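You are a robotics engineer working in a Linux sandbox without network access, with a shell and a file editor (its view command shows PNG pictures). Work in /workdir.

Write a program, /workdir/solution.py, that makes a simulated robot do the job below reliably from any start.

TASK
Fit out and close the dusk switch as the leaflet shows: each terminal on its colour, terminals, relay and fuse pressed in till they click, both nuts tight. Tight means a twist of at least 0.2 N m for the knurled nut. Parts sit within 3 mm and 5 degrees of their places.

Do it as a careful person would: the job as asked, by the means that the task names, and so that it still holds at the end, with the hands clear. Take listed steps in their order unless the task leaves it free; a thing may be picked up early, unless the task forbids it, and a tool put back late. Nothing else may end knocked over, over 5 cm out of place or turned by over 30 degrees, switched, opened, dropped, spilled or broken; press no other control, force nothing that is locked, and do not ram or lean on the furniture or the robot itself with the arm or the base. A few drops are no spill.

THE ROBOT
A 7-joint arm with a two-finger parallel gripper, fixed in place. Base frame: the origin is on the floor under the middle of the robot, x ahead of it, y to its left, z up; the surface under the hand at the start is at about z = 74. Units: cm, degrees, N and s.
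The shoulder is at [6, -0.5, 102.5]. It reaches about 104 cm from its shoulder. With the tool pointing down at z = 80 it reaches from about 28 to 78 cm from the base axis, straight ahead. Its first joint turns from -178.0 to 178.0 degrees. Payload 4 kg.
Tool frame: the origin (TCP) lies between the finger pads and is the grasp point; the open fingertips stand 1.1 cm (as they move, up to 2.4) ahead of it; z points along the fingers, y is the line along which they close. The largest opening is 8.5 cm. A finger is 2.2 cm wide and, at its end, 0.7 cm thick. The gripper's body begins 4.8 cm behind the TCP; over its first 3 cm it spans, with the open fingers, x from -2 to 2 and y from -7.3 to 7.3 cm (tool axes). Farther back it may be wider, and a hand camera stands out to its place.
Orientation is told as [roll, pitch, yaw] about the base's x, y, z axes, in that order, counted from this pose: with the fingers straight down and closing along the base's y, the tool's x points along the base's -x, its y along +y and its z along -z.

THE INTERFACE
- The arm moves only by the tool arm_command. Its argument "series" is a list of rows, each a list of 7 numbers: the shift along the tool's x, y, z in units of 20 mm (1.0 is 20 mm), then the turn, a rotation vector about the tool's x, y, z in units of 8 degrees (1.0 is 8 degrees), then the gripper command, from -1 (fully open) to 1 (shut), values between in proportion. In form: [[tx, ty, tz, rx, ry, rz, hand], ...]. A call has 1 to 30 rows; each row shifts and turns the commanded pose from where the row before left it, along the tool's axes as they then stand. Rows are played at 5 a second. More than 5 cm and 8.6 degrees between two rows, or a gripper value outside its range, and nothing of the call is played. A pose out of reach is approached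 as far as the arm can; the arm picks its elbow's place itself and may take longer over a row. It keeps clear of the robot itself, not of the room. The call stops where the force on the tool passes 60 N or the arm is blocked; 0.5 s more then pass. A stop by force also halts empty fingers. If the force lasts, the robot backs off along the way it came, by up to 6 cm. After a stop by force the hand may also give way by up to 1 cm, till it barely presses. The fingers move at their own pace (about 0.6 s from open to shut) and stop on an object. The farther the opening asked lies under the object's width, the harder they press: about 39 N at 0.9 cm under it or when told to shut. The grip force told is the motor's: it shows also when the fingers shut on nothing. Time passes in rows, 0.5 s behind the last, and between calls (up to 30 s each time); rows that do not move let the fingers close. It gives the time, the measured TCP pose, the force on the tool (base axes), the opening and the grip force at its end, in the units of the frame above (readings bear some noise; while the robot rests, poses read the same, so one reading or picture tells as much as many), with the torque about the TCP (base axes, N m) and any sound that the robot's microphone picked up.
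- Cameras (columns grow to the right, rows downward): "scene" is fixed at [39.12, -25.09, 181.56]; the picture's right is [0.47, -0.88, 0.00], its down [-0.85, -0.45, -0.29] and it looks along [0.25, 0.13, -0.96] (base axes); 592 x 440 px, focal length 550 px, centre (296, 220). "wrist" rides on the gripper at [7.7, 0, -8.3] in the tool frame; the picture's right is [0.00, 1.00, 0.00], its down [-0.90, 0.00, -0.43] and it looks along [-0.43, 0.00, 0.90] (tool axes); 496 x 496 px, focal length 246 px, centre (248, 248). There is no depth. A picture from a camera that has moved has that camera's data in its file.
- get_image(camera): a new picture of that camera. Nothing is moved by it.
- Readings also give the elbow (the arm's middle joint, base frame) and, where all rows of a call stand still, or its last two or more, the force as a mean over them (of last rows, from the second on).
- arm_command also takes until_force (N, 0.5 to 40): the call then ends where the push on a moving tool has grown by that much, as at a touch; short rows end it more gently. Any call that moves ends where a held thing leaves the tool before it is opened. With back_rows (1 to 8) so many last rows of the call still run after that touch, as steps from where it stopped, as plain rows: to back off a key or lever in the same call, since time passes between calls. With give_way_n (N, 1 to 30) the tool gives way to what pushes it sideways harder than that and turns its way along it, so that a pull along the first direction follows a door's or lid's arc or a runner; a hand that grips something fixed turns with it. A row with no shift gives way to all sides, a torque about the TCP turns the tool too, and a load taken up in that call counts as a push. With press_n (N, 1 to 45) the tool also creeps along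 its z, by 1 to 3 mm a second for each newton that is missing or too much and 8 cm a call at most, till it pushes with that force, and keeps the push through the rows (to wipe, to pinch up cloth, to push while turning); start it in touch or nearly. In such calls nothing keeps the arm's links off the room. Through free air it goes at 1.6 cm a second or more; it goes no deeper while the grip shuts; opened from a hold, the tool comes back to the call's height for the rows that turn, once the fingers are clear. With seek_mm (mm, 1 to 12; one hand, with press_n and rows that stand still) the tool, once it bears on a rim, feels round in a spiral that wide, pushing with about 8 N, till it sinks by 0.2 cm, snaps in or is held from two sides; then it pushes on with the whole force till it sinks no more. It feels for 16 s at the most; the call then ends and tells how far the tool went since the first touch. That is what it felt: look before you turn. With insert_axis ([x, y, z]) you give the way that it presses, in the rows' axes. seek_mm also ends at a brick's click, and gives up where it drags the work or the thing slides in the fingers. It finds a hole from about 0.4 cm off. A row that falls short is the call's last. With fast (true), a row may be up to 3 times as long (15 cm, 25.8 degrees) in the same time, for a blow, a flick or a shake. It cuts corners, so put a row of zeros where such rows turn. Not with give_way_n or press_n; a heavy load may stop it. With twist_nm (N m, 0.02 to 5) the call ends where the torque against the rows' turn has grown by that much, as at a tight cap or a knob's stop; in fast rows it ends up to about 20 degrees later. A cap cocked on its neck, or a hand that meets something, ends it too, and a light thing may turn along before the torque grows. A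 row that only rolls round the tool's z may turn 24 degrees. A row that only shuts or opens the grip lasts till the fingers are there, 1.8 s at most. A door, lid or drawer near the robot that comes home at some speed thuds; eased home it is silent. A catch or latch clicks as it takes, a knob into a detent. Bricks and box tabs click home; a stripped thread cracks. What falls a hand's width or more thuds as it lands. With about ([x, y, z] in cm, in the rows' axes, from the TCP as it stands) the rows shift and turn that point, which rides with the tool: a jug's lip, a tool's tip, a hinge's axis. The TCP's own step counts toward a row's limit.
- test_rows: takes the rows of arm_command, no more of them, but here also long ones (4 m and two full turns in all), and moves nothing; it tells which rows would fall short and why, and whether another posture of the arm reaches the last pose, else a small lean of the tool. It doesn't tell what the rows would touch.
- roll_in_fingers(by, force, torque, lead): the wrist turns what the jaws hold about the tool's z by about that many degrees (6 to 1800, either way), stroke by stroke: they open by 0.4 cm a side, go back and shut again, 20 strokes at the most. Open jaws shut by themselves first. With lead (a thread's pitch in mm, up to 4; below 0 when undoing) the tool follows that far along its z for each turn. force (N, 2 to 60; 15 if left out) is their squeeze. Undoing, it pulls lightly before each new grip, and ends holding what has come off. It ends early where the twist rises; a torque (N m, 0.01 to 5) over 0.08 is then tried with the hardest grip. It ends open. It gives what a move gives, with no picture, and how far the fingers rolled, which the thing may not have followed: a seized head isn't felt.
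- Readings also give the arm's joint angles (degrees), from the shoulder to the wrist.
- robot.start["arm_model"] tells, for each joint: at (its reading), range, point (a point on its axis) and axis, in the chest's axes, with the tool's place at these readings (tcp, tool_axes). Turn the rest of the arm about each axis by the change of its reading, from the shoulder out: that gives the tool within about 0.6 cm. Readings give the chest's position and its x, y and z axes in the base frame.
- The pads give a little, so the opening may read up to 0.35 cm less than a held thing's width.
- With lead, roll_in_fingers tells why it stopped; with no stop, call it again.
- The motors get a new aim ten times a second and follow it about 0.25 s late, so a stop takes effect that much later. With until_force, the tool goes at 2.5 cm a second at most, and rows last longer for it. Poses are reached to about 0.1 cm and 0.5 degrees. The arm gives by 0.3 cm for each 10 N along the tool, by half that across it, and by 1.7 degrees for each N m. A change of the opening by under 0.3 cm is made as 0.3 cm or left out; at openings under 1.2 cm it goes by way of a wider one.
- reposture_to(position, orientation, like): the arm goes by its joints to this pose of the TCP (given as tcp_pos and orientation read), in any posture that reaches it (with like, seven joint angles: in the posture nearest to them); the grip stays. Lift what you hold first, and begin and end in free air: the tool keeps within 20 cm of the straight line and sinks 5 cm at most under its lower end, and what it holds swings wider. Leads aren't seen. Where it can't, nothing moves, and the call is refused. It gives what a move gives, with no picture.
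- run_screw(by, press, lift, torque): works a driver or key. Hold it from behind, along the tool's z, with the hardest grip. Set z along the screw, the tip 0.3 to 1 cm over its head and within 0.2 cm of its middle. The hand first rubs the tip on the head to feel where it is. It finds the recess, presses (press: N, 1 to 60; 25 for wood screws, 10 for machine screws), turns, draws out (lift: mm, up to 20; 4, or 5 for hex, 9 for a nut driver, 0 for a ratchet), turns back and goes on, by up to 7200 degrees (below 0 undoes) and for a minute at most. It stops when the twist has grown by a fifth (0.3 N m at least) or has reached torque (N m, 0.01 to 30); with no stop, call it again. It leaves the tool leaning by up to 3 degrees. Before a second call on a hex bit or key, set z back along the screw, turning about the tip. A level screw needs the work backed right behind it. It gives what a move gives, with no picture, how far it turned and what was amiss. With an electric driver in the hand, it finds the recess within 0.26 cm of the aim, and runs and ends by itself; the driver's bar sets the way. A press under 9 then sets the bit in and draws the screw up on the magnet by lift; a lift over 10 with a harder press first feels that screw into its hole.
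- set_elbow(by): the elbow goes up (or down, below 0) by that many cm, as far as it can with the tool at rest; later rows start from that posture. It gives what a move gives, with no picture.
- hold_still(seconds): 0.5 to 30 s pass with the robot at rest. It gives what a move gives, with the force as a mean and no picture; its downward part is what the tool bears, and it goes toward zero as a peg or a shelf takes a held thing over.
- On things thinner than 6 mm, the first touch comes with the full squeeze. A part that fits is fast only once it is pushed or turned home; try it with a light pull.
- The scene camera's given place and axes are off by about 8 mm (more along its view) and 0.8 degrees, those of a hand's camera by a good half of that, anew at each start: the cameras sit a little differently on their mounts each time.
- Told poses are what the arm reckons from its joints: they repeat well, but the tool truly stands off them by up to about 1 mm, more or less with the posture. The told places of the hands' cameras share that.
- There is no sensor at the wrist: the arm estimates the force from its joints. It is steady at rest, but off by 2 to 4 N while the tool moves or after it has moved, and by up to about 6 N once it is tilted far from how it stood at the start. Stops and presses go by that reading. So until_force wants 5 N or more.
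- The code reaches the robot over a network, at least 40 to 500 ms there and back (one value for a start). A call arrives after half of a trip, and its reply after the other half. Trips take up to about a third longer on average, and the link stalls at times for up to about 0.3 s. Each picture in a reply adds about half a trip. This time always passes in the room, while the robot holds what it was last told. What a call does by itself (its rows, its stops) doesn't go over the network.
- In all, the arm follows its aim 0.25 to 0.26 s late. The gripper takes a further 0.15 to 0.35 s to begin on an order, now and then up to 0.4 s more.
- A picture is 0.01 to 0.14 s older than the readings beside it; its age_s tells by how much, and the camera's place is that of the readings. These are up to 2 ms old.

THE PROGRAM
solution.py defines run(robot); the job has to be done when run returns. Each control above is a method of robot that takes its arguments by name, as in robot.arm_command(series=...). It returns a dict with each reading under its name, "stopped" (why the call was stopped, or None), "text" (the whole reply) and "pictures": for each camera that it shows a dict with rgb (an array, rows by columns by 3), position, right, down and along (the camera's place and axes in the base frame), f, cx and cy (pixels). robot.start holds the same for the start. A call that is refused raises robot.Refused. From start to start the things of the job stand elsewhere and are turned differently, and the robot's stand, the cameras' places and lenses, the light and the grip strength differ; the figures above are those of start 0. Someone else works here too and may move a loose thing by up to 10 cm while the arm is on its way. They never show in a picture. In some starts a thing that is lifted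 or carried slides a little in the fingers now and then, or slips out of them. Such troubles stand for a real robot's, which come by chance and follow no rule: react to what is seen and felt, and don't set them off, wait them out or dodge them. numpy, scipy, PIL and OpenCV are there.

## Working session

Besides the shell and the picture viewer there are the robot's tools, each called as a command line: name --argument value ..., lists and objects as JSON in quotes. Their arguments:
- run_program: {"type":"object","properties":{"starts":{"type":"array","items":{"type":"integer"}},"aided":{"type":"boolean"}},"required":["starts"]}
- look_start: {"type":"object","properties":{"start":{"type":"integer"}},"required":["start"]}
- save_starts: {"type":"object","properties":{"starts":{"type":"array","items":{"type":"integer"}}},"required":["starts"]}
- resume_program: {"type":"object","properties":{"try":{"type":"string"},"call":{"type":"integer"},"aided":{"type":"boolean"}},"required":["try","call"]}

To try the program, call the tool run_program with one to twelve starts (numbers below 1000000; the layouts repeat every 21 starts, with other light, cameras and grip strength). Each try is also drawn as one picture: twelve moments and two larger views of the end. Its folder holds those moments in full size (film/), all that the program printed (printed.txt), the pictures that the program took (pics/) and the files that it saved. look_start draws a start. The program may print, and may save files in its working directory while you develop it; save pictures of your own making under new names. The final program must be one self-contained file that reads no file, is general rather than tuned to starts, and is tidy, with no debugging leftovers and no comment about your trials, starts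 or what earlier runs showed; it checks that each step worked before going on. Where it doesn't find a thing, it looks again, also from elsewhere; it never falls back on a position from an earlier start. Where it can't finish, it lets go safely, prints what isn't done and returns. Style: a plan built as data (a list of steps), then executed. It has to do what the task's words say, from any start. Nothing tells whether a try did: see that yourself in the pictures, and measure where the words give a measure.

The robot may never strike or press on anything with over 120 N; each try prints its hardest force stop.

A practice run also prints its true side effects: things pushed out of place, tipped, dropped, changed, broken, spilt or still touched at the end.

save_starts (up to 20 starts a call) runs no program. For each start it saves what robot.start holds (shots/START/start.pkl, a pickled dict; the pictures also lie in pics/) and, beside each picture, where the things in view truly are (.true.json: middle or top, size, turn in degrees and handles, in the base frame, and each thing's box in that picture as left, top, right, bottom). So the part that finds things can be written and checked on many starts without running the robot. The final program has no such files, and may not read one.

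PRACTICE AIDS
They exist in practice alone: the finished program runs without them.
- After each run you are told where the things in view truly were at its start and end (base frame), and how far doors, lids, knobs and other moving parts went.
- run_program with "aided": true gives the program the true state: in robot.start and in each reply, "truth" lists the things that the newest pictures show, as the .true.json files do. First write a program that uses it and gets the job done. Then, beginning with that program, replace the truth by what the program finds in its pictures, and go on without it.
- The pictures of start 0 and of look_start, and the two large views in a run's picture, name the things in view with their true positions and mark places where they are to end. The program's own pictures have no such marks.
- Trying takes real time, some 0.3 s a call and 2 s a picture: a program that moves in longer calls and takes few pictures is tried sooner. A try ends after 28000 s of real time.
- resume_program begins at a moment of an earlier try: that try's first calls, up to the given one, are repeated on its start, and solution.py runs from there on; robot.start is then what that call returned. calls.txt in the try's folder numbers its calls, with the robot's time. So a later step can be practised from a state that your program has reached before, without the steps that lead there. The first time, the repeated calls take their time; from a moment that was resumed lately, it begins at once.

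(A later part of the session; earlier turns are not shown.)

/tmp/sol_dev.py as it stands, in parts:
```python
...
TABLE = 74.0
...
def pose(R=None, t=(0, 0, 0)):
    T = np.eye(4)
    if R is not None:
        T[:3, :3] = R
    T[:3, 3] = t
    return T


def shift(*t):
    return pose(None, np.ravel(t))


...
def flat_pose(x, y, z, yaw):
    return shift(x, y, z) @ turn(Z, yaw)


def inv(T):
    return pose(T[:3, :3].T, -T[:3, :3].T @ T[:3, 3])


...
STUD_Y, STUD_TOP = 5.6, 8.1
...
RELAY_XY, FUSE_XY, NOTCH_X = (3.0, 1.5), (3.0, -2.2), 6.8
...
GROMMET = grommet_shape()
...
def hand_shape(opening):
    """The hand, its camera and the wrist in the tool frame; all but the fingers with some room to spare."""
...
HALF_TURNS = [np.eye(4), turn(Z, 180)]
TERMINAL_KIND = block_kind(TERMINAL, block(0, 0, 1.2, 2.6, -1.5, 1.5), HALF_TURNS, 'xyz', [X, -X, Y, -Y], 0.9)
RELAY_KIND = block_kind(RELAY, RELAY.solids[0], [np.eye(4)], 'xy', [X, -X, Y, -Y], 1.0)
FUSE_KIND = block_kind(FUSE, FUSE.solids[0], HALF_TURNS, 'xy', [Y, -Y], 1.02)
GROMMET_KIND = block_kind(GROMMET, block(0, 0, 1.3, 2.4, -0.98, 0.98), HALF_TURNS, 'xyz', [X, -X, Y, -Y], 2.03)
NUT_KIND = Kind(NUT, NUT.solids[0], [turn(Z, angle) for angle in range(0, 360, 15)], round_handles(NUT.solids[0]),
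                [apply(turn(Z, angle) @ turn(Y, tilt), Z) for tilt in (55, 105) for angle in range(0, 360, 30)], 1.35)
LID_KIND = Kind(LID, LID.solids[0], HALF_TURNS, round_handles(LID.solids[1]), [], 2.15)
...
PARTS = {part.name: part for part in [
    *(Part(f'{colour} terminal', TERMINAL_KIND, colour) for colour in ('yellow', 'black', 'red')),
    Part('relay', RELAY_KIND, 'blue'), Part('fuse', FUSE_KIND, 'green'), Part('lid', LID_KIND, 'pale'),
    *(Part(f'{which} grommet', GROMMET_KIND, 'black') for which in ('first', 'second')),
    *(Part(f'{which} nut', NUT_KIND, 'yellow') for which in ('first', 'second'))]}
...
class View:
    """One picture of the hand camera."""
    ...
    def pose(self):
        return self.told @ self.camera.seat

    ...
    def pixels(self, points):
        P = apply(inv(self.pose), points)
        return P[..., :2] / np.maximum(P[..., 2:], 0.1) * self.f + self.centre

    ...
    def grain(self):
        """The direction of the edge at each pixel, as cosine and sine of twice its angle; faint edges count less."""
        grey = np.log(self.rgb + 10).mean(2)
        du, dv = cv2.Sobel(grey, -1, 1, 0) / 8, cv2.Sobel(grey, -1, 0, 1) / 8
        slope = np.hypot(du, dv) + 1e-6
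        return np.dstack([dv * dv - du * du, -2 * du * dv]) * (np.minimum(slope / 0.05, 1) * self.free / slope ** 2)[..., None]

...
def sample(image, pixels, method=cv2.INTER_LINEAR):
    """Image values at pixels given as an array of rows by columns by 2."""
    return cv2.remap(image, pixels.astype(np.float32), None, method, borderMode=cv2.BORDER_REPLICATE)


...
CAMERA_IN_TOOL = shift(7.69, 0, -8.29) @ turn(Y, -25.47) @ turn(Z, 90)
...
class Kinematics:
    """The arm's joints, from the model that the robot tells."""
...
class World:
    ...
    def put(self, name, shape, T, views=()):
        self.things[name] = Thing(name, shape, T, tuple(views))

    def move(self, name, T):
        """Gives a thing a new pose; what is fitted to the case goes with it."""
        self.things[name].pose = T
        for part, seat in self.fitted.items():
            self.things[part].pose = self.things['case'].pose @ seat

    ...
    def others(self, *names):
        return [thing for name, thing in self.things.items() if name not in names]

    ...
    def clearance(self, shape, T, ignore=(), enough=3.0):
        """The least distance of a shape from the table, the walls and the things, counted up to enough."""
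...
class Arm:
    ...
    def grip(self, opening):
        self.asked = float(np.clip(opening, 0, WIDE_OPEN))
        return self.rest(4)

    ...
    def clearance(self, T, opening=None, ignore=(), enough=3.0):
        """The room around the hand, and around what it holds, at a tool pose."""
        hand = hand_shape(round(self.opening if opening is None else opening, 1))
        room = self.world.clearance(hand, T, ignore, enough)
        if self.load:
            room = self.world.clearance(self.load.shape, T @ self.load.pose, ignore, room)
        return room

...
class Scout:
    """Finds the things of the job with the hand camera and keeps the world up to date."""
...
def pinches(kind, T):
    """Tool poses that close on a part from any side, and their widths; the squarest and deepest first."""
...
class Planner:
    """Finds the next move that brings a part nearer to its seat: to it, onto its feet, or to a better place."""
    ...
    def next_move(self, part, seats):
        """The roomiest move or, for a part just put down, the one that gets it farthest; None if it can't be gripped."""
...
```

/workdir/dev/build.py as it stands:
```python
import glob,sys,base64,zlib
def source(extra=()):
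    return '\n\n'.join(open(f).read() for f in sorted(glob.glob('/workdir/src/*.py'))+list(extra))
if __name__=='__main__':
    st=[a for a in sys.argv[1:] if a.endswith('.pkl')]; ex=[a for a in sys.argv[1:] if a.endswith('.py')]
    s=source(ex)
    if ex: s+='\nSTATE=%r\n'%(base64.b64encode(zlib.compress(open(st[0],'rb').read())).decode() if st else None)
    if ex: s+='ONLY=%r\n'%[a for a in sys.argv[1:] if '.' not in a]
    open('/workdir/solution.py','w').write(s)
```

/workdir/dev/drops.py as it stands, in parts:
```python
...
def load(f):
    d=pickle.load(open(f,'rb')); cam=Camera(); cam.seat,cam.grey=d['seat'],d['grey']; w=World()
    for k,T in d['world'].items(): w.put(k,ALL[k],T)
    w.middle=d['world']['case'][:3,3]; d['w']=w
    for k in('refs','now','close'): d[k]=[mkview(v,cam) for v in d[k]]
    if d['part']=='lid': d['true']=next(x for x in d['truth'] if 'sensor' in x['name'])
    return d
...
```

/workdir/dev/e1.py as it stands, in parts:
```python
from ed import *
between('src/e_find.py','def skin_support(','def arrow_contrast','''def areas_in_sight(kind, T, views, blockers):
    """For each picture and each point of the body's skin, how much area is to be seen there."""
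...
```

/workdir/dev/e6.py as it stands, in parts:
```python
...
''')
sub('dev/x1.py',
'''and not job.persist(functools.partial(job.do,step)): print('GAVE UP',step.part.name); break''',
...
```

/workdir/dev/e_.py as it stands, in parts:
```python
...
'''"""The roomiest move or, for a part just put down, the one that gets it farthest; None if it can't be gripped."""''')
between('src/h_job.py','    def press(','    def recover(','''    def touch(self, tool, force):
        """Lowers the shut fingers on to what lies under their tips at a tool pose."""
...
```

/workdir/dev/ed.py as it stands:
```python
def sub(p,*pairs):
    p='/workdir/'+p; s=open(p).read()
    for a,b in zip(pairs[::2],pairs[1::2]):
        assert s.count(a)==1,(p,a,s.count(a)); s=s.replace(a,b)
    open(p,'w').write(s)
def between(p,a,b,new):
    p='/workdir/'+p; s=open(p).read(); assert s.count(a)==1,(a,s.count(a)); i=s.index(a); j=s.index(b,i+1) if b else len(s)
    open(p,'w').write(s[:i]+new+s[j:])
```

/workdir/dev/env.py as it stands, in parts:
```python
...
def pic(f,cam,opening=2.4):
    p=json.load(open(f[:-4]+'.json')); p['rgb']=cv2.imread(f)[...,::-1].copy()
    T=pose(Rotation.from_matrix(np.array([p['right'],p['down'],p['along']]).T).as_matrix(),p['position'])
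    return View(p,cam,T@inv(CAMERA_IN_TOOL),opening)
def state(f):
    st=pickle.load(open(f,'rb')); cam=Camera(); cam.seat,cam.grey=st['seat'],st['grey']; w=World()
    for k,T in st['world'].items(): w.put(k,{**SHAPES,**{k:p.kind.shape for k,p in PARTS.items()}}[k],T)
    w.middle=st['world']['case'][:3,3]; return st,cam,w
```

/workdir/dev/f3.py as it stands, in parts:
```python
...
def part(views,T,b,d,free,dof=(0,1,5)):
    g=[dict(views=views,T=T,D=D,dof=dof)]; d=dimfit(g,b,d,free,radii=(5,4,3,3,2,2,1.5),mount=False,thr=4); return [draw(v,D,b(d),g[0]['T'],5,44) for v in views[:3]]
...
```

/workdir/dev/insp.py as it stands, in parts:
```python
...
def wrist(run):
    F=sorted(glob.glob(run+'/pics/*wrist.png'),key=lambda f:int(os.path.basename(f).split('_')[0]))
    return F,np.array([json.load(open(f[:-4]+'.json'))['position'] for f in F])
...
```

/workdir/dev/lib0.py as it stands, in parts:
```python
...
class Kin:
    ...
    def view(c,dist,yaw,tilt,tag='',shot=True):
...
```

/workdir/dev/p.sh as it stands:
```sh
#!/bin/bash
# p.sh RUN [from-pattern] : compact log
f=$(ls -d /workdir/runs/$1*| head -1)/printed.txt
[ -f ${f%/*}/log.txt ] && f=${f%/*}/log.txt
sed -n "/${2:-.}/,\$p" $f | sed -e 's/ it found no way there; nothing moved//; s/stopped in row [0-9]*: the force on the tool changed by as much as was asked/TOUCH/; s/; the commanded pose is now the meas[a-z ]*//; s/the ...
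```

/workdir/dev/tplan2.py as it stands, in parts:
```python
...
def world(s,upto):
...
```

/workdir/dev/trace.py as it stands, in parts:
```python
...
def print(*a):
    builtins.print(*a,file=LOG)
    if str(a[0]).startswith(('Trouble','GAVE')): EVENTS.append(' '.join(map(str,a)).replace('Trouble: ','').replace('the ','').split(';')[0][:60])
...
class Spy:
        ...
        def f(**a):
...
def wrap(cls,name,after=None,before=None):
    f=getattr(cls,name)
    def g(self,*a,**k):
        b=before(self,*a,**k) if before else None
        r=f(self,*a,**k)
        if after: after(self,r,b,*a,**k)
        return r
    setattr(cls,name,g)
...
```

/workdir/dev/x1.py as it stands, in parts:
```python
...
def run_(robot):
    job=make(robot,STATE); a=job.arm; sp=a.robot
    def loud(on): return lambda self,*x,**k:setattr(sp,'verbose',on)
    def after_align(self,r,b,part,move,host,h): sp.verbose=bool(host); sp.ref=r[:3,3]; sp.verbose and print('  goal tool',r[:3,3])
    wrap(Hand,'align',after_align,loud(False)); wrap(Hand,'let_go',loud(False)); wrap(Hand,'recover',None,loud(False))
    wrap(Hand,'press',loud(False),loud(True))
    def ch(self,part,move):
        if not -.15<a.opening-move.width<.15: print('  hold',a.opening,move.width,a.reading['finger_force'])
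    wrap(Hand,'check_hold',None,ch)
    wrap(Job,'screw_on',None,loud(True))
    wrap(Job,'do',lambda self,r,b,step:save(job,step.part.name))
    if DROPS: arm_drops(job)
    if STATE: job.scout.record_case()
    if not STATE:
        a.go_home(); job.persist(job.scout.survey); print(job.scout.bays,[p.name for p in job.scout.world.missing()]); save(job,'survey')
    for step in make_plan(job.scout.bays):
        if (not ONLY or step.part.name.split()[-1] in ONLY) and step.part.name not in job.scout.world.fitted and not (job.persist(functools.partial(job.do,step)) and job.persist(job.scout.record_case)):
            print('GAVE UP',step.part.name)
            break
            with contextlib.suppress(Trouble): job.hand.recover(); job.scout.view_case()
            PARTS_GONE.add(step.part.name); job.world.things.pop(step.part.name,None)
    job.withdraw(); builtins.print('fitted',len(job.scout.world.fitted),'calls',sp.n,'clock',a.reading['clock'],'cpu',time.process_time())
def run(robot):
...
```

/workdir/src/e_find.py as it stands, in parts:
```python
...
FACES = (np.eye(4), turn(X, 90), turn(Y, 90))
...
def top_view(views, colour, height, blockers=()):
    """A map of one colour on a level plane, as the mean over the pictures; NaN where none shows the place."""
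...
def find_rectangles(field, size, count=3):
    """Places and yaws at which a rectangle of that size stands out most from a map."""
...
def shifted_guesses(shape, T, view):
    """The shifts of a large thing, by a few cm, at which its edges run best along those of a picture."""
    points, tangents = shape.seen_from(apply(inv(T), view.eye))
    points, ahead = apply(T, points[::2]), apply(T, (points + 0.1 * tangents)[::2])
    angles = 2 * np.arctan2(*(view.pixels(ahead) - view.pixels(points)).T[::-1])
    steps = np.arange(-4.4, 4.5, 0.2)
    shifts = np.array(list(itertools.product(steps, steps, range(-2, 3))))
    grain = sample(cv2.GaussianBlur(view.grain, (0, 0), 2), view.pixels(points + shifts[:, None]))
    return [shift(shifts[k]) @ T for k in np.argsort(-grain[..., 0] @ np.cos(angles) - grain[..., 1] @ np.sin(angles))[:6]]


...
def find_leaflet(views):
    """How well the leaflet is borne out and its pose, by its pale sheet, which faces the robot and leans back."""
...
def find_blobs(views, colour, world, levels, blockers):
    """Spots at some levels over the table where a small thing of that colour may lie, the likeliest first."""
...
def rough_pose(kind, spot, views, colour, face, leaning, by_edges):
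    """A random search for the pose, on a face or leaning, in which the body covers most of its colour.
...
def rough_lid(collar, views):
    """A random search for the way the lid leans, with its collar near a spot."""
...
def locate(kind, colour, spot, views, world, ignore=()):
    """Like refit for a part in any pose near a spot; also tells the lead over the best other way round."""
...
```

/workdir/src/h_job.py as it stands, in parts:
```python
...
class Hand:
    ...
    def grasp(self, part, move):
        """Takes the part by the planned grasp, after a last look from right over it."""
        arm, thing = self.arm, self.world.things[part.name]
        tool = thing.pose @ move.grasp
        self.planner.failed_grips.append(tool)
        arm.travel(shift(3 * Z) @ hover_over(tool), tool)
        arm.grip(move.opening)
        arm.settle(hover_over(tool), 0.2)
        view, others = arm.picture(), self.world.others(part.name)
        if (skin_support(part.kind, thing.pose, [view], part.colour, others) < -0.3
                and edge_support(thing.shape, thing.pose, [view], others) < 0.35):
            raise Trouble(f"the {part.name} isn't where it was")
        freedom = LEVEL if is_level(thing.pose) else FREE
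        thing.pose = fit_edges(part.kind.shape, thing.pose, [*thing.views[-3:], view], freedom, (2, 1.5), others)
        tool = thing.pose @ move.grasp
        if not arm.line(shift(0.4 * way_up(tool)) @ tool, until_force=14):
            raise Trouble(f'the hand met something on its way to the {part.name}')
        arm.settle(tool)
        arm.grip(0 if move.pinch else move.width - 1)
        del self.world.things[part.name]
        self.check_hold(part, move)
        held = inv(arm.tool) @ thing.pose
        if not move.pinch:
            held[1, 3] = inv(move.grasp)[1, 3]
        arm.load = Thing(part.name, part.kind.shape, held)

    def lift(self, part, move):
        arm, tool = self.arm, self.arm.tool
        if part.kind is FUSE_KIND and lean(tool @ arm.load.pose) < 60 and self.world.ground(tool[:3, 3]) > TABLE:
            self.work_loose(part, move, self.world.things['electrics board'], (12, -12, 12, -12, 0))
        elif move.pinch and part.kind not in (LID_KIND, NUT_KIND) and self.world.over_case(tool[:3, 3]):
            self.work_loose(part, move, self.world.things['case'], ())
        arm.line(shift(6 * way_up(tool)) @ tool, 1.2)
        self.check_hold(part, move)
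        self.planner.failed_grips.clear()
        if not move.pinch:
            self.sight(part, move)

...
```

```bash
cd /workdir; cat runs/029_start19/printed.txt | tail -20; tail -5 runs/029_start19/calls.txt | cut -c1-300; W=230 dev/p.sh 029_start19 "== fuse" | tail -70; ls -la --time-style=full-iso runs/029_start19 | sort -k7 | tail -8
```

```text
1266 2681.7 s arm_command
1267 2681.9 s get_image
1268 2689.7 s reposture_to
1269 2690.6 s arm_command
1270 2690.8 s get_image
== fuse #877 clock 1740 cpu 94
#896 inspect first grommet m1.07/2 d[-0.02 0. 0.01] lean0.0 true[0.02 0.01 -0.01] tilt0
plan first grommet at[49.38 -51.11 75.91] lean0 w1.3/2.5/1.9 tilt 0>0 goal[57.44 -38.94 76.99] lean0 FINAL 1s
#908 sight first grommet d[-0. -0.03 0.] ry-0.0 e0.70 true[0.04 0.08 0.02] tilt0/0
#912 sight first grommet d[0. -0.02 0.] ry-0.0 e0.64 true[-0.01 -0.07 0.] tilt0/0 host d[0.01 0.04 0.] -0.0 e0.88
#915 sight first grommet d[-0.01 0.01 -0.] ry-0.0 e0.67 true[0.05 -0.02 -0.02] tilt0/0 host d[-0. 0. -0.01] 0.1 e0.87
#921 sight first grommet d[-0.01 -0. -0.] ry-0.0 e0.67 true[0.06 0.01 -0.05] tilt0/0 host d[-0.02 0.03 0.01] -0.0 e0.87
 goal tool [57.4 -38.88 78.64]
 #926 arm_ {'until_force': 8} [57.37 -38.9 78.64] F [2. 3. 1.] w 1.24 
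 #927 arm_ [57.37 -38.9 78.64] F [2. 3. 0.] w 1.93 
 #928 arm_ [57.35 -38.91 84.16] F [2. 3. -2.] w 1.93 
#935 inspect first grommet m0.90/2 d[0.04 -0.04 0.01] lean0.0 incase[6.8 0.02 2.95] yaw0.1 true[0.07 0.01 -0.] tilt0
== first grommet #935 clock 1857 cpu 98
#955 inspect second grommet m0.93/2 d[-0.02 0.02 0.02] lean0.0 true[0.05 0.03 -0.01] tilt0
plan second grommet at[60.35 -53.63 75.91] lean0 w2.4/3.6/3.6 tilt 15>15 goal[39. -29.35 74.98] lean0 1s
#966 sight second grommet d[-0.09 -0.01 -0.] ry-0.5 e0.68 true[-0.01 -0.07 -0.07] tilt0/0
#971 sight second grommet d[0.03 -0. 0.] ry0.1 e0.74 true[-0.06 0.01 -0.03] tilt1/0
#984 inspect second grommet m1.14/2 d[-0.09 0. 0.03] lean0.0 true[0.05 0.05 -0.02] tilt0
plan second grommet at[38.95 -29.35 75.02] lean0 w1.3/2.5/1.7 tilt 0>0 goal[61.04 -25.8 77.03] lean0 FINAL 1s
#998 sight second grommet d[-0.01 0. 0.] ry-0.1 e0.68 true[0.03 0.02 -0.04] tilt0/0
 #1002 arm_ [60.65 -26.85 87.64] F [2. 3. -1.] w 2.72 heard: thud
DROP second grommet
Trouble: DROP second grommet
#1015 round: case support 0.84 [0.09 0.12] missing ['second grommet']
#1025 identify black [26.8 3.2 74.9] no
#1034 identify black [29.2 -45.6 74.9] no
#1043 identify black [31.6 -51.6 74.9] no
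#1052 identify black [34.4 -42. 75.7] no
#1064 identify black [79.6 -56. 75.7] no
#1081 identify black [59.6 -26.4 77.2] second grommet lean0 true[0.03 -0.01 -0.04] tilt0
#1089 inspect second grommet m0.72/2 d[0.05 0.11 -0.15] lean5.8 incase[-5.8 -0.12 2.49] yaw-1.0 true[-0.02 -0.11 0.11] tilt0
plan none: drag second grommet
#1107 identify black [60.19 -26.79 76.49] second grommet lean0 true[-0.05 0.01 0.03] tilt0
#1114 inspect second grommet m0.97/2 d[-0.02 -0. 0.08] lean0.0 incase[-5.5 -0.99 2.56] yaw-177.2 true[-0.03 0.02 -0.05] tilt0
plan second grommet at[59.73 -26.82 76.65] lean0 w2.5/2.8/3.1 tilt 40>40 goal[39. -29.35 74.98] lean0 PINCH 14s
 hold 0.0 2.547032862880665 38.8
Trouble: the second grommet isn't held as it should be
#1137 round: case support 0.77 [0.08 0.22] missing ['second grommet']
#1146 identify black [33.6 -42. 74.9] no
#1155 identify black [33.6 -48. 76.5] no
#1164 identify black [32.8 -51.2 76.5] no
#1173 identify black [36.4 -47.2 76.5] no
#1182 identify black [29.2 -46. 74.9] no
#1193 identify black [79.6 -56.8 75.7] no
#1210 identify black [58.4 -26.4 76.4] second grommet lean0 true[-0.02 0.05 -0.03] tilt0
#1217 inspect second grommet m0.91/2 d[-0.01 0.01 -0.05] lean0.0 incase[-5.59 -1.54 2.55] yaw-162.3 true[-0. 0.04 0.02] tilt0
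plan second grommet at[59.2 -26.64 76.58] lean0 w2.5/2.9/3.1 tilt 0>0 goal[39. -29.35 74.98] lean0 PINCH 9s
 hold 0.0 2.450633553449038 39.2
Trouble: the second grommet isn't held as it should be
-rw-r--r--   1 agent agent  743236 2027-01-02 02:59:49.464881945 +0000 sight_0998.pkl
-rw-r--r--   1 agent agent  119711 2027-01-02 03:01:55.337683446 +0000 in_1089.png
-rw-r--r--   1 agent agent  121742 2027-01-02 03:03:24.553686707 +0000 in_1114.png
-rw-r--r--   1 agent agent  123462 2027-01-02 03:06:03.366577939 +0000 in_1217.png
-rw-r--r--   1 agent agent   16554 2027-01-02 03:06:30.807778043 +0000 log.txt
drwxr-xr-x   2 agent agent   20480 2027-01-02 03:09:45.197700619 +0000 pics
drwxr-xr-x   2 agent agent    4096 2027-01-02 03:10:27.117702152 +0000 film
drwxr-xr-x   4 agent agent    4096 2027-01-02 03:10:27.225702156 +0000 .
```

```bash
cd /workdir; ls -la --time-style=full-iso runs/029_start19/pics | tail -12; ls -la --time-style=full-iso runs/029_start19/*.txt runs/029_start19/film.png; wc -c runs/029_start19/printed.txt; sed -n '1225,1270p' runs/029_start19/calls.txt | tr '\n' ';'; df -h /workdir /tmp; free -m; du -sh runs; ls runs/029_start19 | grep -v "^in_\|^ov_\|^sight_"
```

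```text
-rw-r--r-- 1 agent agent    199 1970-01-01 00:00:00.000000000 +0000 971_wrist.json
-rw-r--r-- 1 agent agent 324629 1970-01-01 00:00:00.000000000 +0000 971_wrist.png
-rw-r--r-- 1 agent agent    197 1970-01-01 00:00:00.000000000 +0000 977_wrist.json
-rw-r--r-- 1 agent agent 324831 1970-01-01 00:00:00.000000000 +0000 977_wrist.png
-rw-r--r-- 1 agent agent    200 1970-01-01 00:00:00.000000000 +0000 987_wrist.json
-rw-r--r-- 1 agent agent 334677 1970-01-01 00:00:00.000000000 +0000 987_wrist.png
-rw-r--r-- 1 agent agent    200 1970-01-01 00:00:00.000000000 +0000 991_wrist.json
-rw-r--r-- 1 agent agent 347476 1970-01-01 00:00:00.000000000 +0000 991_wrist.png
-rw-r--r-- 1 agent agent    196 1970-01-01 00:00:00.000000000 +0000 994_wrist.json
-rw-r--r-- 1 agent agent 334224 1970-01-01 00:00:00.000000000 +0000 994_wrist.png
-rw-r--r-- 1 agent agent    194 1970-01-01 00:00:00.000000000 +0000 998_wrist.json
-rw-r--r-- 1 agent agent 343643 1970-01-01 00:00:00.000000000 +0000 998_wrist.png
-rw-r--r-- 1 agent agent   31150 1970-01-01 00:00:00.000000000 +0000 runs/029_start19/calls.txt
-rw-r--r-- 1 agent agent 1451111 1970-01-01 00:00:00.000000000 +0000 runs/029_start19/film.png
-rw-r--r-- 1 agent agent   16554 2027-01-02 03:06:30.807778043 +0000 runs/029_start19/log.txt
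-rw-r--r-- 1 agent agent       0 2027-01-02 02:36:53.355821947 +0000 runs/029_start19/printed.txt
0 runs/029_start19/printed.txt
1225 2547.1 s arm_command;1226 2548.0 s arm_command;1227 2548.9 s arm_command;1228 2551.1 s arm_command;1229 2553.5 s arm_command;1230 2556.8 s arm_command;1231 2559.7 s arm_command;1232 2562.1 s reposture_to;1233 2563.0 s arm_command;1234 2563.2 s get_image;1235 2574.5 s reposture_to;1236 2575.5 s arm_command;1237 2575.7 s get_image;1238 2584.1 s reposture_to;1239 2585.1 s arm_command;1240 2585.3 s get_image;1241 2592.6 s reposture_to;1242 2593.5 s arm_command;1243 2593.7 s get_image;1244 2596.2 s reposture_to;1245 2597.1 s arm_command;1246 2597.3 s get_image;1247 2613.7 s reposture_to;1248 2614.7 s arm_command;1249 2614.9 s get_image;1250 2617.3 s reposture_to;1251 2618.3 s arm_command;1252 2618.5 s get_image;1253 2635.9 s reposture_to;1254 2636.9 s arm_command;1255 2637.1 s get_image;1256 2639.2 s reposture_to;1257 2640.1 s arm_command;1258 2640.3 s get_image;1259 2657.4 s reposture_to;1260 2658.3 s arm_command;1261 2658.5 s get_image;1262 2674.1 s reposture_to;1263 2675.0 s arm_command;1264 2675.2 s get_image;1265 2680.7 s reposture_to;1266 2681.7 s arm_command;1267 2681.9 s get_image;1268 2689.7 s reposture_to;1269 2690.6 s arm_command;1270 2690.8 s get_image;Filesystem      Size  Used Avail Use% Mounted on
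/dev/vda        252G   21G   61G  26% /
/dev/vda        252G   21G   61G  26% /
               total        used        free      shared  buff/cache   available
Mem:            3984         414        3032          13         823        3569
Swap:              0           0           0
20G	runs
calls.txt
film
film.png
log.txt
pics
printed.txt
solution.py
state_119.pkl
state_224.pkl
state_358.pkl
state_592.pkl
state_742.pkl
state_877.pkl
state_935.pkl
```

```bash
cd /workdir; W=200 dev/p.sh 029_start19 | grep -v "^ #\| sight " | head -90
```

```text
#34 inspect lid m0.97/2 d[-0.05 0.08 0.08] lean0.0 true[0.07 0.06 -0.02] tilt0
#34 round: case support 0.88 [0.04 0.01] missing all
#45 identify yellow [49.6 -19.2 74.9] yellowT lean90 true[-0.02 0.03 -0.01] tilt90
#55 identify yellow [74.4 -48. 74.9] first nut lean0 true[0.03 -0.01 -0.01] tilt0
#64 identify yellow [58. -48. 75.7] second nut lean0 true[-0.02 -0.02 0.01] tilt0
#73 identify black [49.2 -51.2 75.7] first grommet lean0 true[-0.01 0.01 0.01] tilt0
#82 identify black [60.4 -53.6 75.7] second grommet lean0 true[0.03 0.06 0.01] tilt0
#92 identify black [64.8 -10. 76.5] blackT lean90 true[-0.01 -0. -0.03] tilt90
#101 identify red [72.8 -4.4 75.7] redT lean90 true[-0.03 0.01 -0.06] tilt90
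#110 identify blue [65.6 -1.2 76.5] relay lean90 true[-0.02 -0.01 -0.02] tilt90
#119 identify green [76.8 0.8 74.9] fuse lean90 true[0. 0.01 -0.1] tilt90
{'yellow': -0.4, 'black': -2.1, 'red': -3.8} []
== survey #119 clock 284 cpu 40
#125 inspect blackT m1.07/2 d[-0.01 -0.01 -0.01] lean90.0 true[0. 0.01 -0.02] tilt90
plan blackT at[65.4 -9.81 75.52] lean90 w3.0/4.2/4.2 tilt 0>0 goal[39. -26.35 74.6] lean90 1s
#159 inspect blackT m1.00/2 d[-0.02 -0.01 0.06] lean90.0 true[-0. 0.04 -0.06] tilt90
plan blackT at[39. -26.34 74.66] lean90 w2.6/3.8/3.8 tilt 25>65 goal[39. -26.35 75.5] lean0 0s
#191 inspect blackT m1.01/2 d[-0.03 0. 0.11] lean0.0 true[0.04 -0.01 -0.05] tilt0
plan blackT at[38.96 -26.29 75.55] lean0 w1.2/2.4/2.4 tilt 0>0 goal[59.78 -30.37 77.11] lean0 FINAL 0s
 goal tool [59.82 -30.37 79.13]
== blackT #224 clock 466 cpu 45
#245 inspect redT m1.12/2 d[-0.01 -0. -0.02] lean90.0 true[-0.01 0.02 -0.04] tilt90
plan redT at[72.51 -4.42 75.54] lean90 w2.6/3.8/3.8 tilt 0>0 goal[39. -26.35 74.6] lean90 1s
#277 inspect redT m1.13/2 d[-0.03 0.02 0.03] lean90.0 true[0.08 -0.01 -0.11] tilt90
plan redT at[39.02 -26.39 74.71] lean90 w2.6/3.8/3.8 tilt 25>65 goal[39. -26.35 75.5] lean0 1s
#305 inspect redT m1.11/2 d[-0.03 0.03 0.08] lean0.0 true[0. -0.01 -0.05] tilt0
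plan redT at[39. -26.29 75.55] lean0 w2.6/3.8/3.8 tilt 0>0 goal[60.23 -28.7 77.12] lean0 FINAL 1s
 goal tool [60.45 -28.06 79.18]
== redT #358 clock 712 cpu 50
#379 inspect yellowT m1.16/2 d[-0.02 -0. -0.01] lean90.0 true[0. 0.03 -0.] tilt90
plan yellowT at[49.6 -19.13 74.6] lean90 w3.0/4.2/4.2 tilt 0>0 goal[39. -26.35 74.6] lean90 1s
#411 inspect yellowT m1.19/2 d[-0.01 0.02 0.02] lean90.0 true[-0. 0.01 -0.07] tilt90
plan yellowT at[38.9 -26.31 74.67] lean90 w2.6/3.8/3.8 tilt 25>65 goal[39. -26.35 75.5] lean0 1s
#446 inspect yellowT m1.10/2 d[-0.02 -0.05 -0.02] lean0.0 true[0.04 0.03 -0.06] tilt0
plan yellowT at[38.96 -26.33 75.56] lean0 w2.6/3.8/3.8 tilt 0>0 goal[59.31 -32.01 77.14] lean0 FINAL 1s
DROP yellowT
Trouble: DROP yellowT
#478 round: case support 0.86 [0.06 0.04] missing ['yellowT']
#488 identify yellow [65.2 -2.8 74.9] no
#499 identify yellow [69.6 -5.2 75.7] no
#516 identify yellow [58. -34.8 77.2] yellowT lean90 true[-0.02 0.04 -0.03] tilt90
#523 inspect yellowT m0.97/2 d[-0.01 0.01 -0.01] lean90.0 incase[2.91 -0.56 2.9] yaw-91.5 true[-0.02 0.03 -0.02] tilt90
plan yellowT at[57.92 -35.03 76.92] lean90 w1.2/2.4/2.4 tilt 35>55 goal[39. -32.35 75.5] lean0 1s
#558 inspect yellowT m1.16/2 d[-0.07 -0.02 0.05] lean0.0 true[0.05 -0.01 -0.05] tilt0
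plan yellowT at[38.95 -32.39 75.55] lean0 w2.6/3.8/3.8 tilt 0>0 goal[59.33 -31.99 77.11] lean0 FINAL 1s
 goal tool [59.23 -32.5 80.21]
== yellowT #592 clock 1152 cpu 69
#610 inspect relay m0.99/2 d[0.01 -0.01 -0.] lean90.0 true[-0.02 -0. -0.02] tilt90
plan relay at[65.49 -1.27 76.02] lean90 w2.6/3.8/3.8 tilt 25>65 goal[39. -26.35 76.38] lean0 1s
#642 inspect relay m1.13/2 d[-0.03 -0.05 0.02] lean0.0 true[0.07 0.03 0.04] tilt0
plan relay at[39.03 -26.43 76.36] lean0 w2.2/3.4/3.4 tilt 0>0 goal[59.9 -35.68 78.21] lean0 FINAL 0s
DROP relay
Trouble: DROP relay
#674 round: case support 0.83 [0.07 0.03] missing ['relay']
#683 identify blue [61.6 -42.4 76.5] no
#701 identify blue [60.4 -36.8 77.2] relay lean0 true[-0.02 0.02 -0.02] tilt0
#707 inspect relay m1.00/2 d[0.02 0.01 0.03] lean0.0 incase[3.63 2.06 5.22] yaw-1.9 true[-0.03 0.01 -0.05] tilt0
plan relay at[60.23 -36.41 79.25] lean0 w2.2/3.4/3.4 tilt 0>0 goal[59.86 -35.65 78.21] lean0 FINAL 1s
 goal tool [59.84 -35.7 80.34]
== relay #742 clock 1493 cpu 88
#761 inspect fuse m1.19/2 d[0.01 -0.03 -0.03] lean90.0 true[-0.01 0.04 -0.07] tilt90
plan fuse at[76.31 0.66 75.37] lean90 w2.9/4.1/4.1 tilt 0>0 goal[39. -26.35 74.42] lean90 1s
#790 inspect fuse m1.17/2 d[-0.05 0.02 0.04] lean90.0 true[0.08 0.01 -0.11] tilt90
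plan fuse at[38.93 -26.35 74.51] lean90 w2.9/4.1/4.1 tilt 60>30 goal[67.91 -13.33 77.08] lean0 1s
 goal tool [66.07 -13.07 79.11]
#836 inspect fuse m1.19/2 d[-0.06 -0. 0.] lean0.0 true[-0.02 0.05 -0.04] tilt0
plan fuse at[67.92 -13.25 77.15] lean0 w2.9/4.1/4.1 tilt 0>0 goal[56.33 -34.68 77.88] lean0 FINAL 1s
 goal tool [55.87 -34.57 80.42]
== fuse #877 clock 1740 cpu 94
#896 inspect first grommet m1.07/2 d[-0.02 0. 0.01] lean0.0 true[0.02 0.01 -0.01] tilt0
plan first grommet at[49.38 -51.11 75.91] lean0 w1.3/2.5/1.9 tilt 0>0 goal[57.44 -38.94 76.99] lean0 FINAL 1s
 goal tool [57.4 -38.88 78.64]
#935 inspect first grommet m0.90/2 d[0.04 -0.04 0.01] lean0.0 incase[6.8 0.02 2.95] yaw0.1 true[0.07 0.01 -0.] tilt0
== first grommet #935 clock 1857 cpu 98
#955 inspect second grommet m0.93/2 d[-0.02 0.02 0.02] lean0.0 true[0.05 0.03 -0.01] tilt0
plan second grommet at[60.35 -53.63 75.91] lean0 w2.4/3.6/3.6 tilt 15>15 goal[39. -29.35 74.98] lean0 1s
#984 inspect second grommet m1.14/2 d[-0.09 0. 0.03] lean0.0 true[0.05 0.05 -0.02] tilt0
plan second grommet at[38.95 -29.35 75.02] lean0 w1.3/2.5/1.7 tilt 0>0 goal[61.04 -25.8 77.03] lean0 FINAL 1s
DROP second grommet
Trouble: DROP second grommet
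#1015 round: case support 0.84 [0.09 0.12] missing ['second grommet']
#1025 identify black [26.8 3.2 74.9] no
#1034 identify black [29.2 -45.6 74.9] no
#1043 identify black [31.6 -51.6 74.9] no
#1052 identify black [34.4 -42. 75.7] no
#1064 identify black [79.6 -56. 75.7] no
#1081 identify black [59.6 -26.4 77.2] second grommet lean0 true[0.03 -0.01 -0.04] tilt0
#1089 inspect second grommet m0.72/2 d[0.05 0.11 -0.15] lean5.8 incase[-5.8 -0.12 2.49] yaw-1.0 true[-0.02 -0.11 0.11] tilt0
plan none: drag second grommet
#1107 identify black [60.19 -26.79 76.49] second grommet lean0 true[-0.05 0.01 0.03] tilt0
```

```bash
cd /workdir/dev; cat > e7.py <<'EOF'
from ed import *
sub('src/e_find.py','''    grain = sample(cv2.GaussianBlur(view.grain, (0, 0), 2), view.pixels(points + shifts[:, None]))
    return [shift(shifts[k]) @ T for k in np.argsort(-grain[..., 0] @ np.cos(angles) - grain[..., 1] @ np.sin(angles))[:6]]
''','''    grain, wanted = cv2.GaussianBlur(view.grain, (0, 0), 2), np.c_[np.cos(angles), np.sin(angles)]
    scores = [np.tensordot(sample(grain, view.pixels(points + some[:, None])), wanted) for some in np.split(shifts, len(steps))]
    return [shift(shifts[k]) @ T for k in np.argsort(-np.concatenate(scores))[:6]]
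''')
sub('dev/x1.py',"'cpu',time.process_time())","'cpu',round(time.process_time()),'MB',__import__('resource').getrusage(0).ru_maxrss//1024)")
EOF
python3 e7.py; python3 tmem.py; cat > tmem2.py <<'EOF'
from insp import *
import tracemalloc
run='/workdir/runs/029_start19'; F,P=wrist(run); st,cam,w=state(run+'/state_935.pkl'); w.fitted=st['fitted']
def peak(tag,f):
    tracemalloc.start(); t=time.process_time(); r=f(); c,p=tracemalloc.get_traced_memory(); tracemalloc.stop(); print(tag,'kept %.0f peak %.0f MB'%(c/1e6,p/1e6),'%.1fs'%(time.process_time()-t)); return r
views=peak('views',lambda:[pic(f,cam,4) for f in F[1:5]])
peak('leaflet',lambda:find_leaflet(views[:2]))
peak('top',lambda:find_rectangles(top_view(views,'pale',TABLE+1.5,w.others()),(22,28)))
peak('blobs',lambda:find_blobs(views,'black',w,range(2,9),()))
peak('rough lid',lambda:rough_lid(np.array([67,-67,78.]),views))
peak('locate',lambda:locate(GROMMET_KIND,'black',np.array([59,-26.6,76.5]),views,w))
peak('rough',lambda:rough_pose(NUT_KIND,np.array([59,-26.6,76.5]),views,'yellow',FACES[0],True,True))
for k in (TERMINAL_KIND,RELAY_KIND,FUSE_KIND,GROMMET_KIND,NUT_KIND,LID_KIND):
    g=peak('grasps',lambda:k.grasps); print(len(g.tools)); r=peak('pinches',lambda:pinches(k,flat_pose(50,0,76,10))); print(len(r[0]))
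peak('hands',lambda:[hand_shape(round(o,1)) for o in np.arange(0,8.6,.1)])
class A: world=w; kinematics=Kinematics(st['start'],w)
pl=Planner(A); part=PARTS['second grommet']; w.put(part.name,GROMMET,w.things['case'].pose@flat_pose(-5.59,-1.54,2.58,-162))
peak('plan',lambda:pl.next_move(part,[w.things['case'].pose@shift(-NOTCH_X,0,2.98)@t for t in HALF_TURNS]))
peak('plan nut',lambda:pl.next_move(PARTS['first nut'],[w.things['case'].pose@shift(0,STUD_Y,7.75)@t for t in NUT_KIND.twins]))
EOF
python3 tmem2.py
```

```text
points 2122 rss 103.84375
[ 58.46 -30.94  74.01] -99.69235881699247 [0.79, 0.82, 0.76, 0.83] rss 129.51171875 s 6.010750579
views kept 13 peak 16 MB 0.1s
leaflet kept 2 peak 49 MB 1.0s
top kept 2 peak 43 MB 0.2s
blobs kept 4 peak 31 MB 0.2s
rough lid kept 8 peak 24 MB 0.3s
locate kept 0 peak 35 MB 22.4s
rough kept 4 peak 39 MB 0.9s
grasps kept 4 peak 20 MB 2.8s
26718
pinches kept 6 peak 23 MB 8.1s
42972
grasps kept 3 peak 18 MB 2.1s
19516
pinches kept 6 peak 24 MB 8.1s
44832
grasps kept 3 peak 14 MB 1.8s
17092
pinches kept 6 peak 22 MB 7.3s
40672
grasps kept 4 peak 26 MB 2.8s
25824
pinches kept 6 peak 23 MB 7.8s
43220
grasps kept 1 peak 6 MB 1.2s
7872
pinches kept 7 peak 26 MB 7.8s
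48492
grasps kept 1 peak 12 MB 1.4s
5976
pinches kept 0 peak 1 MB 3.7s
1940
hands kept 10 peak 10 MB 0.7s
plan kept 2 peak 119 MB 19.7s
plan nut kept 0 peak 5 MB 0.3s
```

```bash
cd /workdir/dev; cat > e7.py <<'EOF'
from ed import *
sub('src/h_job.py','''        arm.grip(0 if move.pinch else move.width - 1)
''','''        arm.grip(self.narrowest(part, move.width - 1) if move.pinch else move.width - 1)
''','''    def lift(self, part, move):
''','''    def narrowest(self, part, opening):
        """How far below that opening the fingers can follow a part that gives way, without meeting anything else."""
        while opening > 0 and self.arm.clearance(self.arm.tool, max(opening - 0.2, 0), [part.name], 0.1) > -0.05:
            opening -= 0.2
        return opening

    def lift(self, part, move):
''')
EOF
python3 e7.py; cat > xres.py <<'EOF'
import json
def _pic(f,cam):
    p=json.load(open(f[:-4]+'.json')); p['rgb']=cv2.imread(f)[...,::-1].copy()
    T=pose(Rotation.from_matrix(np.array([p['right'],p['down'],p['along']]).T).as_matrix(),p['position'])
    return View(p,cam,T@inv(CAMERA_IN_TOOL),1.9)
_rec=Scout.record_case
def _first(self,views=None):
    if self.record is None:
        views=[_pic(f'/workdir/runs/029_start19/pics/{n}_wrist.png',self.arm.camera) for n in RECORD]
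        del self.world.things['second grommet']; self.arm.asked=4
    _rec(self,views)
Scout.record_case=_first
wrap(Hand,'grasp',lambda self,*a:setattr(self.arm.robot,'verbose',False),lambda self,part,move:setattr(self.arm.robot,'verbose',move.pinch))
wrap(Hand,'shove',lambda self,*a:setattr(self.arm.robot,'verbose',False),lambda self,*a:setattr(self.arm.robot,'verbose',True))
wrap(Hand,'narrowest',lambda self,r,b,part,o:print('narrowest',o,r))
EOF
cd ..; sed -n '930,956p' runs/029_start19/calls.txt | tr '\n' ';'; echo; ls runs/029_start19/pics | grep "^9[3-7].*png" | tr '\n' ' '; python3 - <<'EOF'
import json,glob,os
F=sorted(glob.glob('/workdir/runs/029_start19/pics/*wrist.json'),key=lambda f:int(os.path.basename(f).split('_')[0]))
for f in F:
    n=int(os.path.basename(f).split('_')[0])
    if 935<n<975: print(n,json.load(open(f))['position'])
EOF
```

```text
930 1851.3 s arm_command;931 1851.5 s get_image;932 1854.8 s reposture_to;933 1856.1 s reposture_to;934 1857.0 s arm_command;935 1857.2 s get_image;936 1862.4 s reposture_to;937 1863.3 s arm_command;938 1863.6 s get_image;939 1878.6 s reposture_to;940 1879.8 s reposture_to;941 1880.7 s arm_command;942 1881.0 s get_image;943 1886.5 s reposture_to;944 1887.4 s arm_command;945 1887.7 s get_image;946 1895.4 s reposture_to;947 1896.3 s arm_command;948 1896.5 s get_image;949 1898.6 s reposture_to;950 1899.5 s arm_command;951 1899.7 s get_image;952 1905.1 s reposture_to;953 1906.4 s reposture_to;954 1907.3 s arm_command;955 1907.5 s get_image;956 1913.5 s reposture_to;
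935_wrist.png 938_wrist.png 941_wrist.png 945_wrist.png 948_wrist.png 952_wrist.png 957_wrist.png 964_wrist.png 968_wrist.png 971_wrist.png 977_wrist.png 938 [59.27, -24.16, 96.43]
941 [63.05, -32.36, 97.68]
945 [59.24, -40.64, 96.43]
948 [43.68, -45.24, 90.08]
952 [57.17, -48.41, 90.1]
957 [55.25, -46.1, 91.36]
964 [55.23, -46.16, 91.83]
968 [64.78, -40.92, 94.86]
971 [64.85, -40.96, 90.39]
```

```bash
cd /workdir; cat runs/029_start19/pics/935_wrist.json; echo; echo "RECORD=(935,938,941,945)" >> dev/xres.py; python3 dev/build.py dev/trace.py dev/x1.py dev/xres.py runs/029_start19/state_935.pkl; python3 -B -c "import solution"; rm -f log.txt
```

```text
{"position": [48.18, -32.39, 95.05], "right": [0.9203, 0.375, 0.1117], "down": [0.2796, -0.8301, 0.4824], "along": [0.2736, -0.4127, -0.8688], "f": 246.5, "cx": 248.0, "cy": 248.0, "age_s": 0.035}
```

resume_program --try "029_start19" --call 1231 --aided true

```text
start 19: the program ran to its end; ended at 4407 s after 633 calls; force stops 0; side effects: none; picture: runs/030_start19/film.png
truly, at the start (base frame, cm): dusk switch case middle [59.2, -32.4, 78.0], turned -105.0 degrees; slide-in grommet middle [60.4, -53.6, 75.9], turned 82.0 degrees; slide-in grommet middle [49.4, -51.1, 75.9], turned -50.0 degrees; sensor lid middle [67.2, -67.1, 77.6], turned 69.0 degrees; rail terminal middle [72.5, -4.4, 75.5], turned -178.0 degrees; rail terminal middle [65.4, -9.8, 75.5], turned -166.0 degrees; rail terminal middle [49.6, -19.1, 74.6], turned -37.0 degrees; plug-in relay middle [65.2, -1.7, 76.0], turned 148.0 degrees; plug-in fuse middle [76.2, 0.2, 75.3], turned 168.0 degrees; knurled nut middle [73.9, -48.2, 75.6], turned -2.0 degrees; knurled nut middle [57.9, -48.1, 75.6], turned 34.0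 degrees
truly, at the end (base frame, cm): dusk switch case middle [58.5, -30.9, 78.0], turned -99.0 degrees; slide-in grommet middle [59.6, -24.3, 77.0], turned 80.0 degrees; slide-in grommet middle [57.4, -37.6, 77.0], turned -99.0 degrees; sensor lid middle [58.5, -31.0, 80.7], turned -99.0 degrees; knurled nut middle [64.0, -31.8, 81.5], turned -75.0 degrees; knurled nut middle [52.9, -30.0, 81.5], turned 62.0 degrees; electrics board middle [63.5, -8.1, 75.0], turned -97.0 degrees
fitted 10 calls 1568 clock 4406.5 cpu 101 MB 252
second grommet isn't where it was | case wasn't found | case wasn't found | case wasn't found
```

```bash
cd /workdir; W=220 dev/p.sh 030_start19 | head -60
```

```text
Trouble: the second grommet isn't where it was
Trouble: the case wasn't found
Trouble: the case wasn't found
Trouble: the case wasn't found
#1105 round: case support 0.84 [0.06 0.02] missing ['second grommet']
#1115 identify black [26.4 3.6 74.9] no
#1124 identify black [29.2 -46.4 74.9] no
#1133 identify black [32. -52. 75.7] no
#1142 identify black [34.4 -43.6 74.9] no
#1163 identify black [57.2 -25.2 77.2] second grommet lean44 true[0.01 0.05 -0.05] tilt44
#1171 inspect second grommet m0.90/2 d[-0.02 0.03 0.] lean44.0 incase[-5.57 -1.42 2.72] yaw176.5 true[0.03 0.02 -0.05] tilt44
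plan second grommet at[57.97 -25.22 76.75] lean44 w2.7/3.1/3.3 tilt 0>0 goal[39. -26.79 75.16] lean44 PINCH 7s
 #1172 repo [56.08 -24.43 95.19] F [2. 2. -2.] w 4.0 
 #1173 repo [57.93 -25.2 88.13] F [1. 3. -1.] w 4.0 
 #1174 arm_ [57.96 -25.2 88.16] F [1. 2. -1.] w 3.08 
 #1175 arm_ [57.94 -25.27 85.15] F [2. 4. -1.] w 3.08 
 #1176 arm_ [57.97 -25.21 85.21] F [2. 4. -1.] w 3.08 
 #1178 arm_ {'until_force': 14} [58. -25.26 80.01] F [2. 2. 0.] w 3.08 
 #1179 arm_ [57.96 -25.23 79.76] F [1. 3. -2.] w 3.08 
 #1180 arm_ [57.97 -25.25 79.75] F [2. 3. 1.] w 3.08 
 #1181 arm_ [57.98 -25.24 79.76] F [1. 4. 3.] w 3.08 
 #1182 arm_ [57.98 -25.25 79.76] F [1. 2. 2.] w 3.08 
narrowest 1.6958166732030757 1.6958166732030757
 #1183 arm_ [58.08 -25.22 79.75] F [2. 2. 4.] w 2.36 
 hold 2.36 2.6958166732030757 28.6
 hold 2.36 2.6958166732030757 28.1
#1206 identify black [39.05 -26.81 75.2] second grommet lean90 true[0.03 0.02 -0.13] tilt90
#1206 inspect second grommet m1.09/4 d[-0.47 -0.7 -0.47] lean90.0 true[0.03 0.02 -0.13] tilt90
plan second grommet at[38.57 -27.52 74.73] lean90 w2.4/3.6/3.6 tilt 50>40 goal[39. -26.79 74.98] lean0 1s
#1219 sight second grommet d[-0.03 -0.01 0.] ry0.8 e0.81 true[-0.01 0.07 -0.08] tilt90/91
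#1225 sight second grommet d[0.01 -0. 0.] ry-0.5 e0.42 true[0. -0.05 -0.01] tilt1/0
#1239 inspect second grommet m1.11/2 d[-0.12 -0.02 -0.06] lean0.0 true[0.02 0.02 0.01] tilt0
plan second grommet at[38.88 -26.82 74.99] lean0 w1.3/2.5/1.7 tilt 0>0 goal[59.61 -24.24 77.01] lean0 FINAL 1s
#1250 sight second grommet d[-0.03 -0.01 0.] ry-0.2 e0.68 true[-0. -0.03 -0.] tilt0/0
#1254 sight second grommet d[0.03 -0. 0.] ry-0.1 e0.62 true[-0.02 -0. -0.03] tilt0/0 host d[0.03 -0.01 -0.01] -0.1 e0.87
#1260 sight second grommet d[-0.04 -0.01 -0.] ry0.1 e0.65 true[0.06 -0. -0.05] tilt0/0 host d[-0.04 0.02 0.02] -0.0 e0.87
#1266 sight second grommet d[-0.02 -0.01 -0.] ry0.0 e0.62 true[0.04 -0.08 0.03] tilt0/0 host d[-0.01 0.01 0.01] 0.0 e0.84
 goal tool [59.68 -24.27 78.68]
 #1271 arm_ {'until_force': 8} [59.7 -24.28 80.08] F [1. 4. -1.] w 1.24 TOUCH
 #1272 arm_ {'press_n': 10} [59.61 -24.25 78.65] F [-0. 5. 10.] w 1.24 
 #1273 arm_ {'press_n': 2} [59.65 -24.27 78.65] F [2. 5. 1.] w 1.24 
 #1274 arm_ [59.68 -24.29 78.55] F [2. 2. -2.] w 1.72 
 #1275 arm_ [59.7 -24.33 84.09] F [2. 4. -2.] w 1.72 
#1283 inspect second grommet m0.95/2 d[0.06 -0.05 0.03] lean0.0 incase[-6.79 0.03 2.96] yaw-0.1 true[-0.02 -0.03 -0.03] tilt0
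== second grommet #1283 clock 3515 cpu 92
#1303 inspect lid m1.19/2 d[0.02 -0.02 -0.03] lean0.0 true[0.06 0.07 0.02] tilt0
plan lid at[67.14 -67.17 74.88] lean0 w3.2/4.4/4.4 tilt 45>45 goal[36. -32.79 74.] lean0 0s
#1314 sight lid d[-0.02 -0.01 -0.02] ry0.1 e0.72 true[-0.01 0.07 0.04] tilt0/0
#1320 sight lid d[-0.06 -0.01 0.01] ry-0.3 e0.63 true[-0.03 0.02 -0.03] tilt0/0
#1334 inspect lid m1.07/2 d[-0.01 0.04 -0.04] lean0.0 true[-0. -0.04 0.02] tilt0
plan lid at[36. -32.76 73.98] lean0 w3.2/4.4/4.4 tilt 0>0 goal[58.45 -30.95 78.07] lean0 FINAL 0s
#1346 sight lid d[0. -0.02 -0.] ry-0.2 e0.75 true[0.02 0.02 0.05] tilt0/0
#1355 sight lid d[-0.03 -0.02 -0.01] ry0.4 e0.76 true[0.03 -0.02 0.08] tilt0/0 host d[-0.02 -0. -0.01] -0.1 e0.85
#1358 sight lid d[0. -0.03 -0.01] ry0.0 e0.79 true[-0.01 -0.04 0.11] tilt0/0 host d[-0.01 0.01 -0.01] 0.0 e0.86
#1364 sight lid d[0.01 0.02 0.01] ry0.1 e0.80 true[0.03 -0.03 -0.] tilt0/0 host d[0. -0.01 -0.01] 0.0 e0.88
 goal tool [58.52 -30.91 83.36]
 #1369 arm_ {'until_force': 8} [58.57 -30.96 83.34] F [2. 4. -4.] w 3.16 
 #1370 arm_ [58.55 -30.95 83.33] F [2. 4. -2.] w 4.44 
 #1371 arm_ [58.52 -30.9 88.87] F [4. 3. -3.] w 4.44 
#1377 inspect lid m0.94/2 d[-0.01 0.03 0.] lean0.0 incase[0.02 0.08 4.04] yaw0.1 true[0.02 -0.04 -0.03] tilt0
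```

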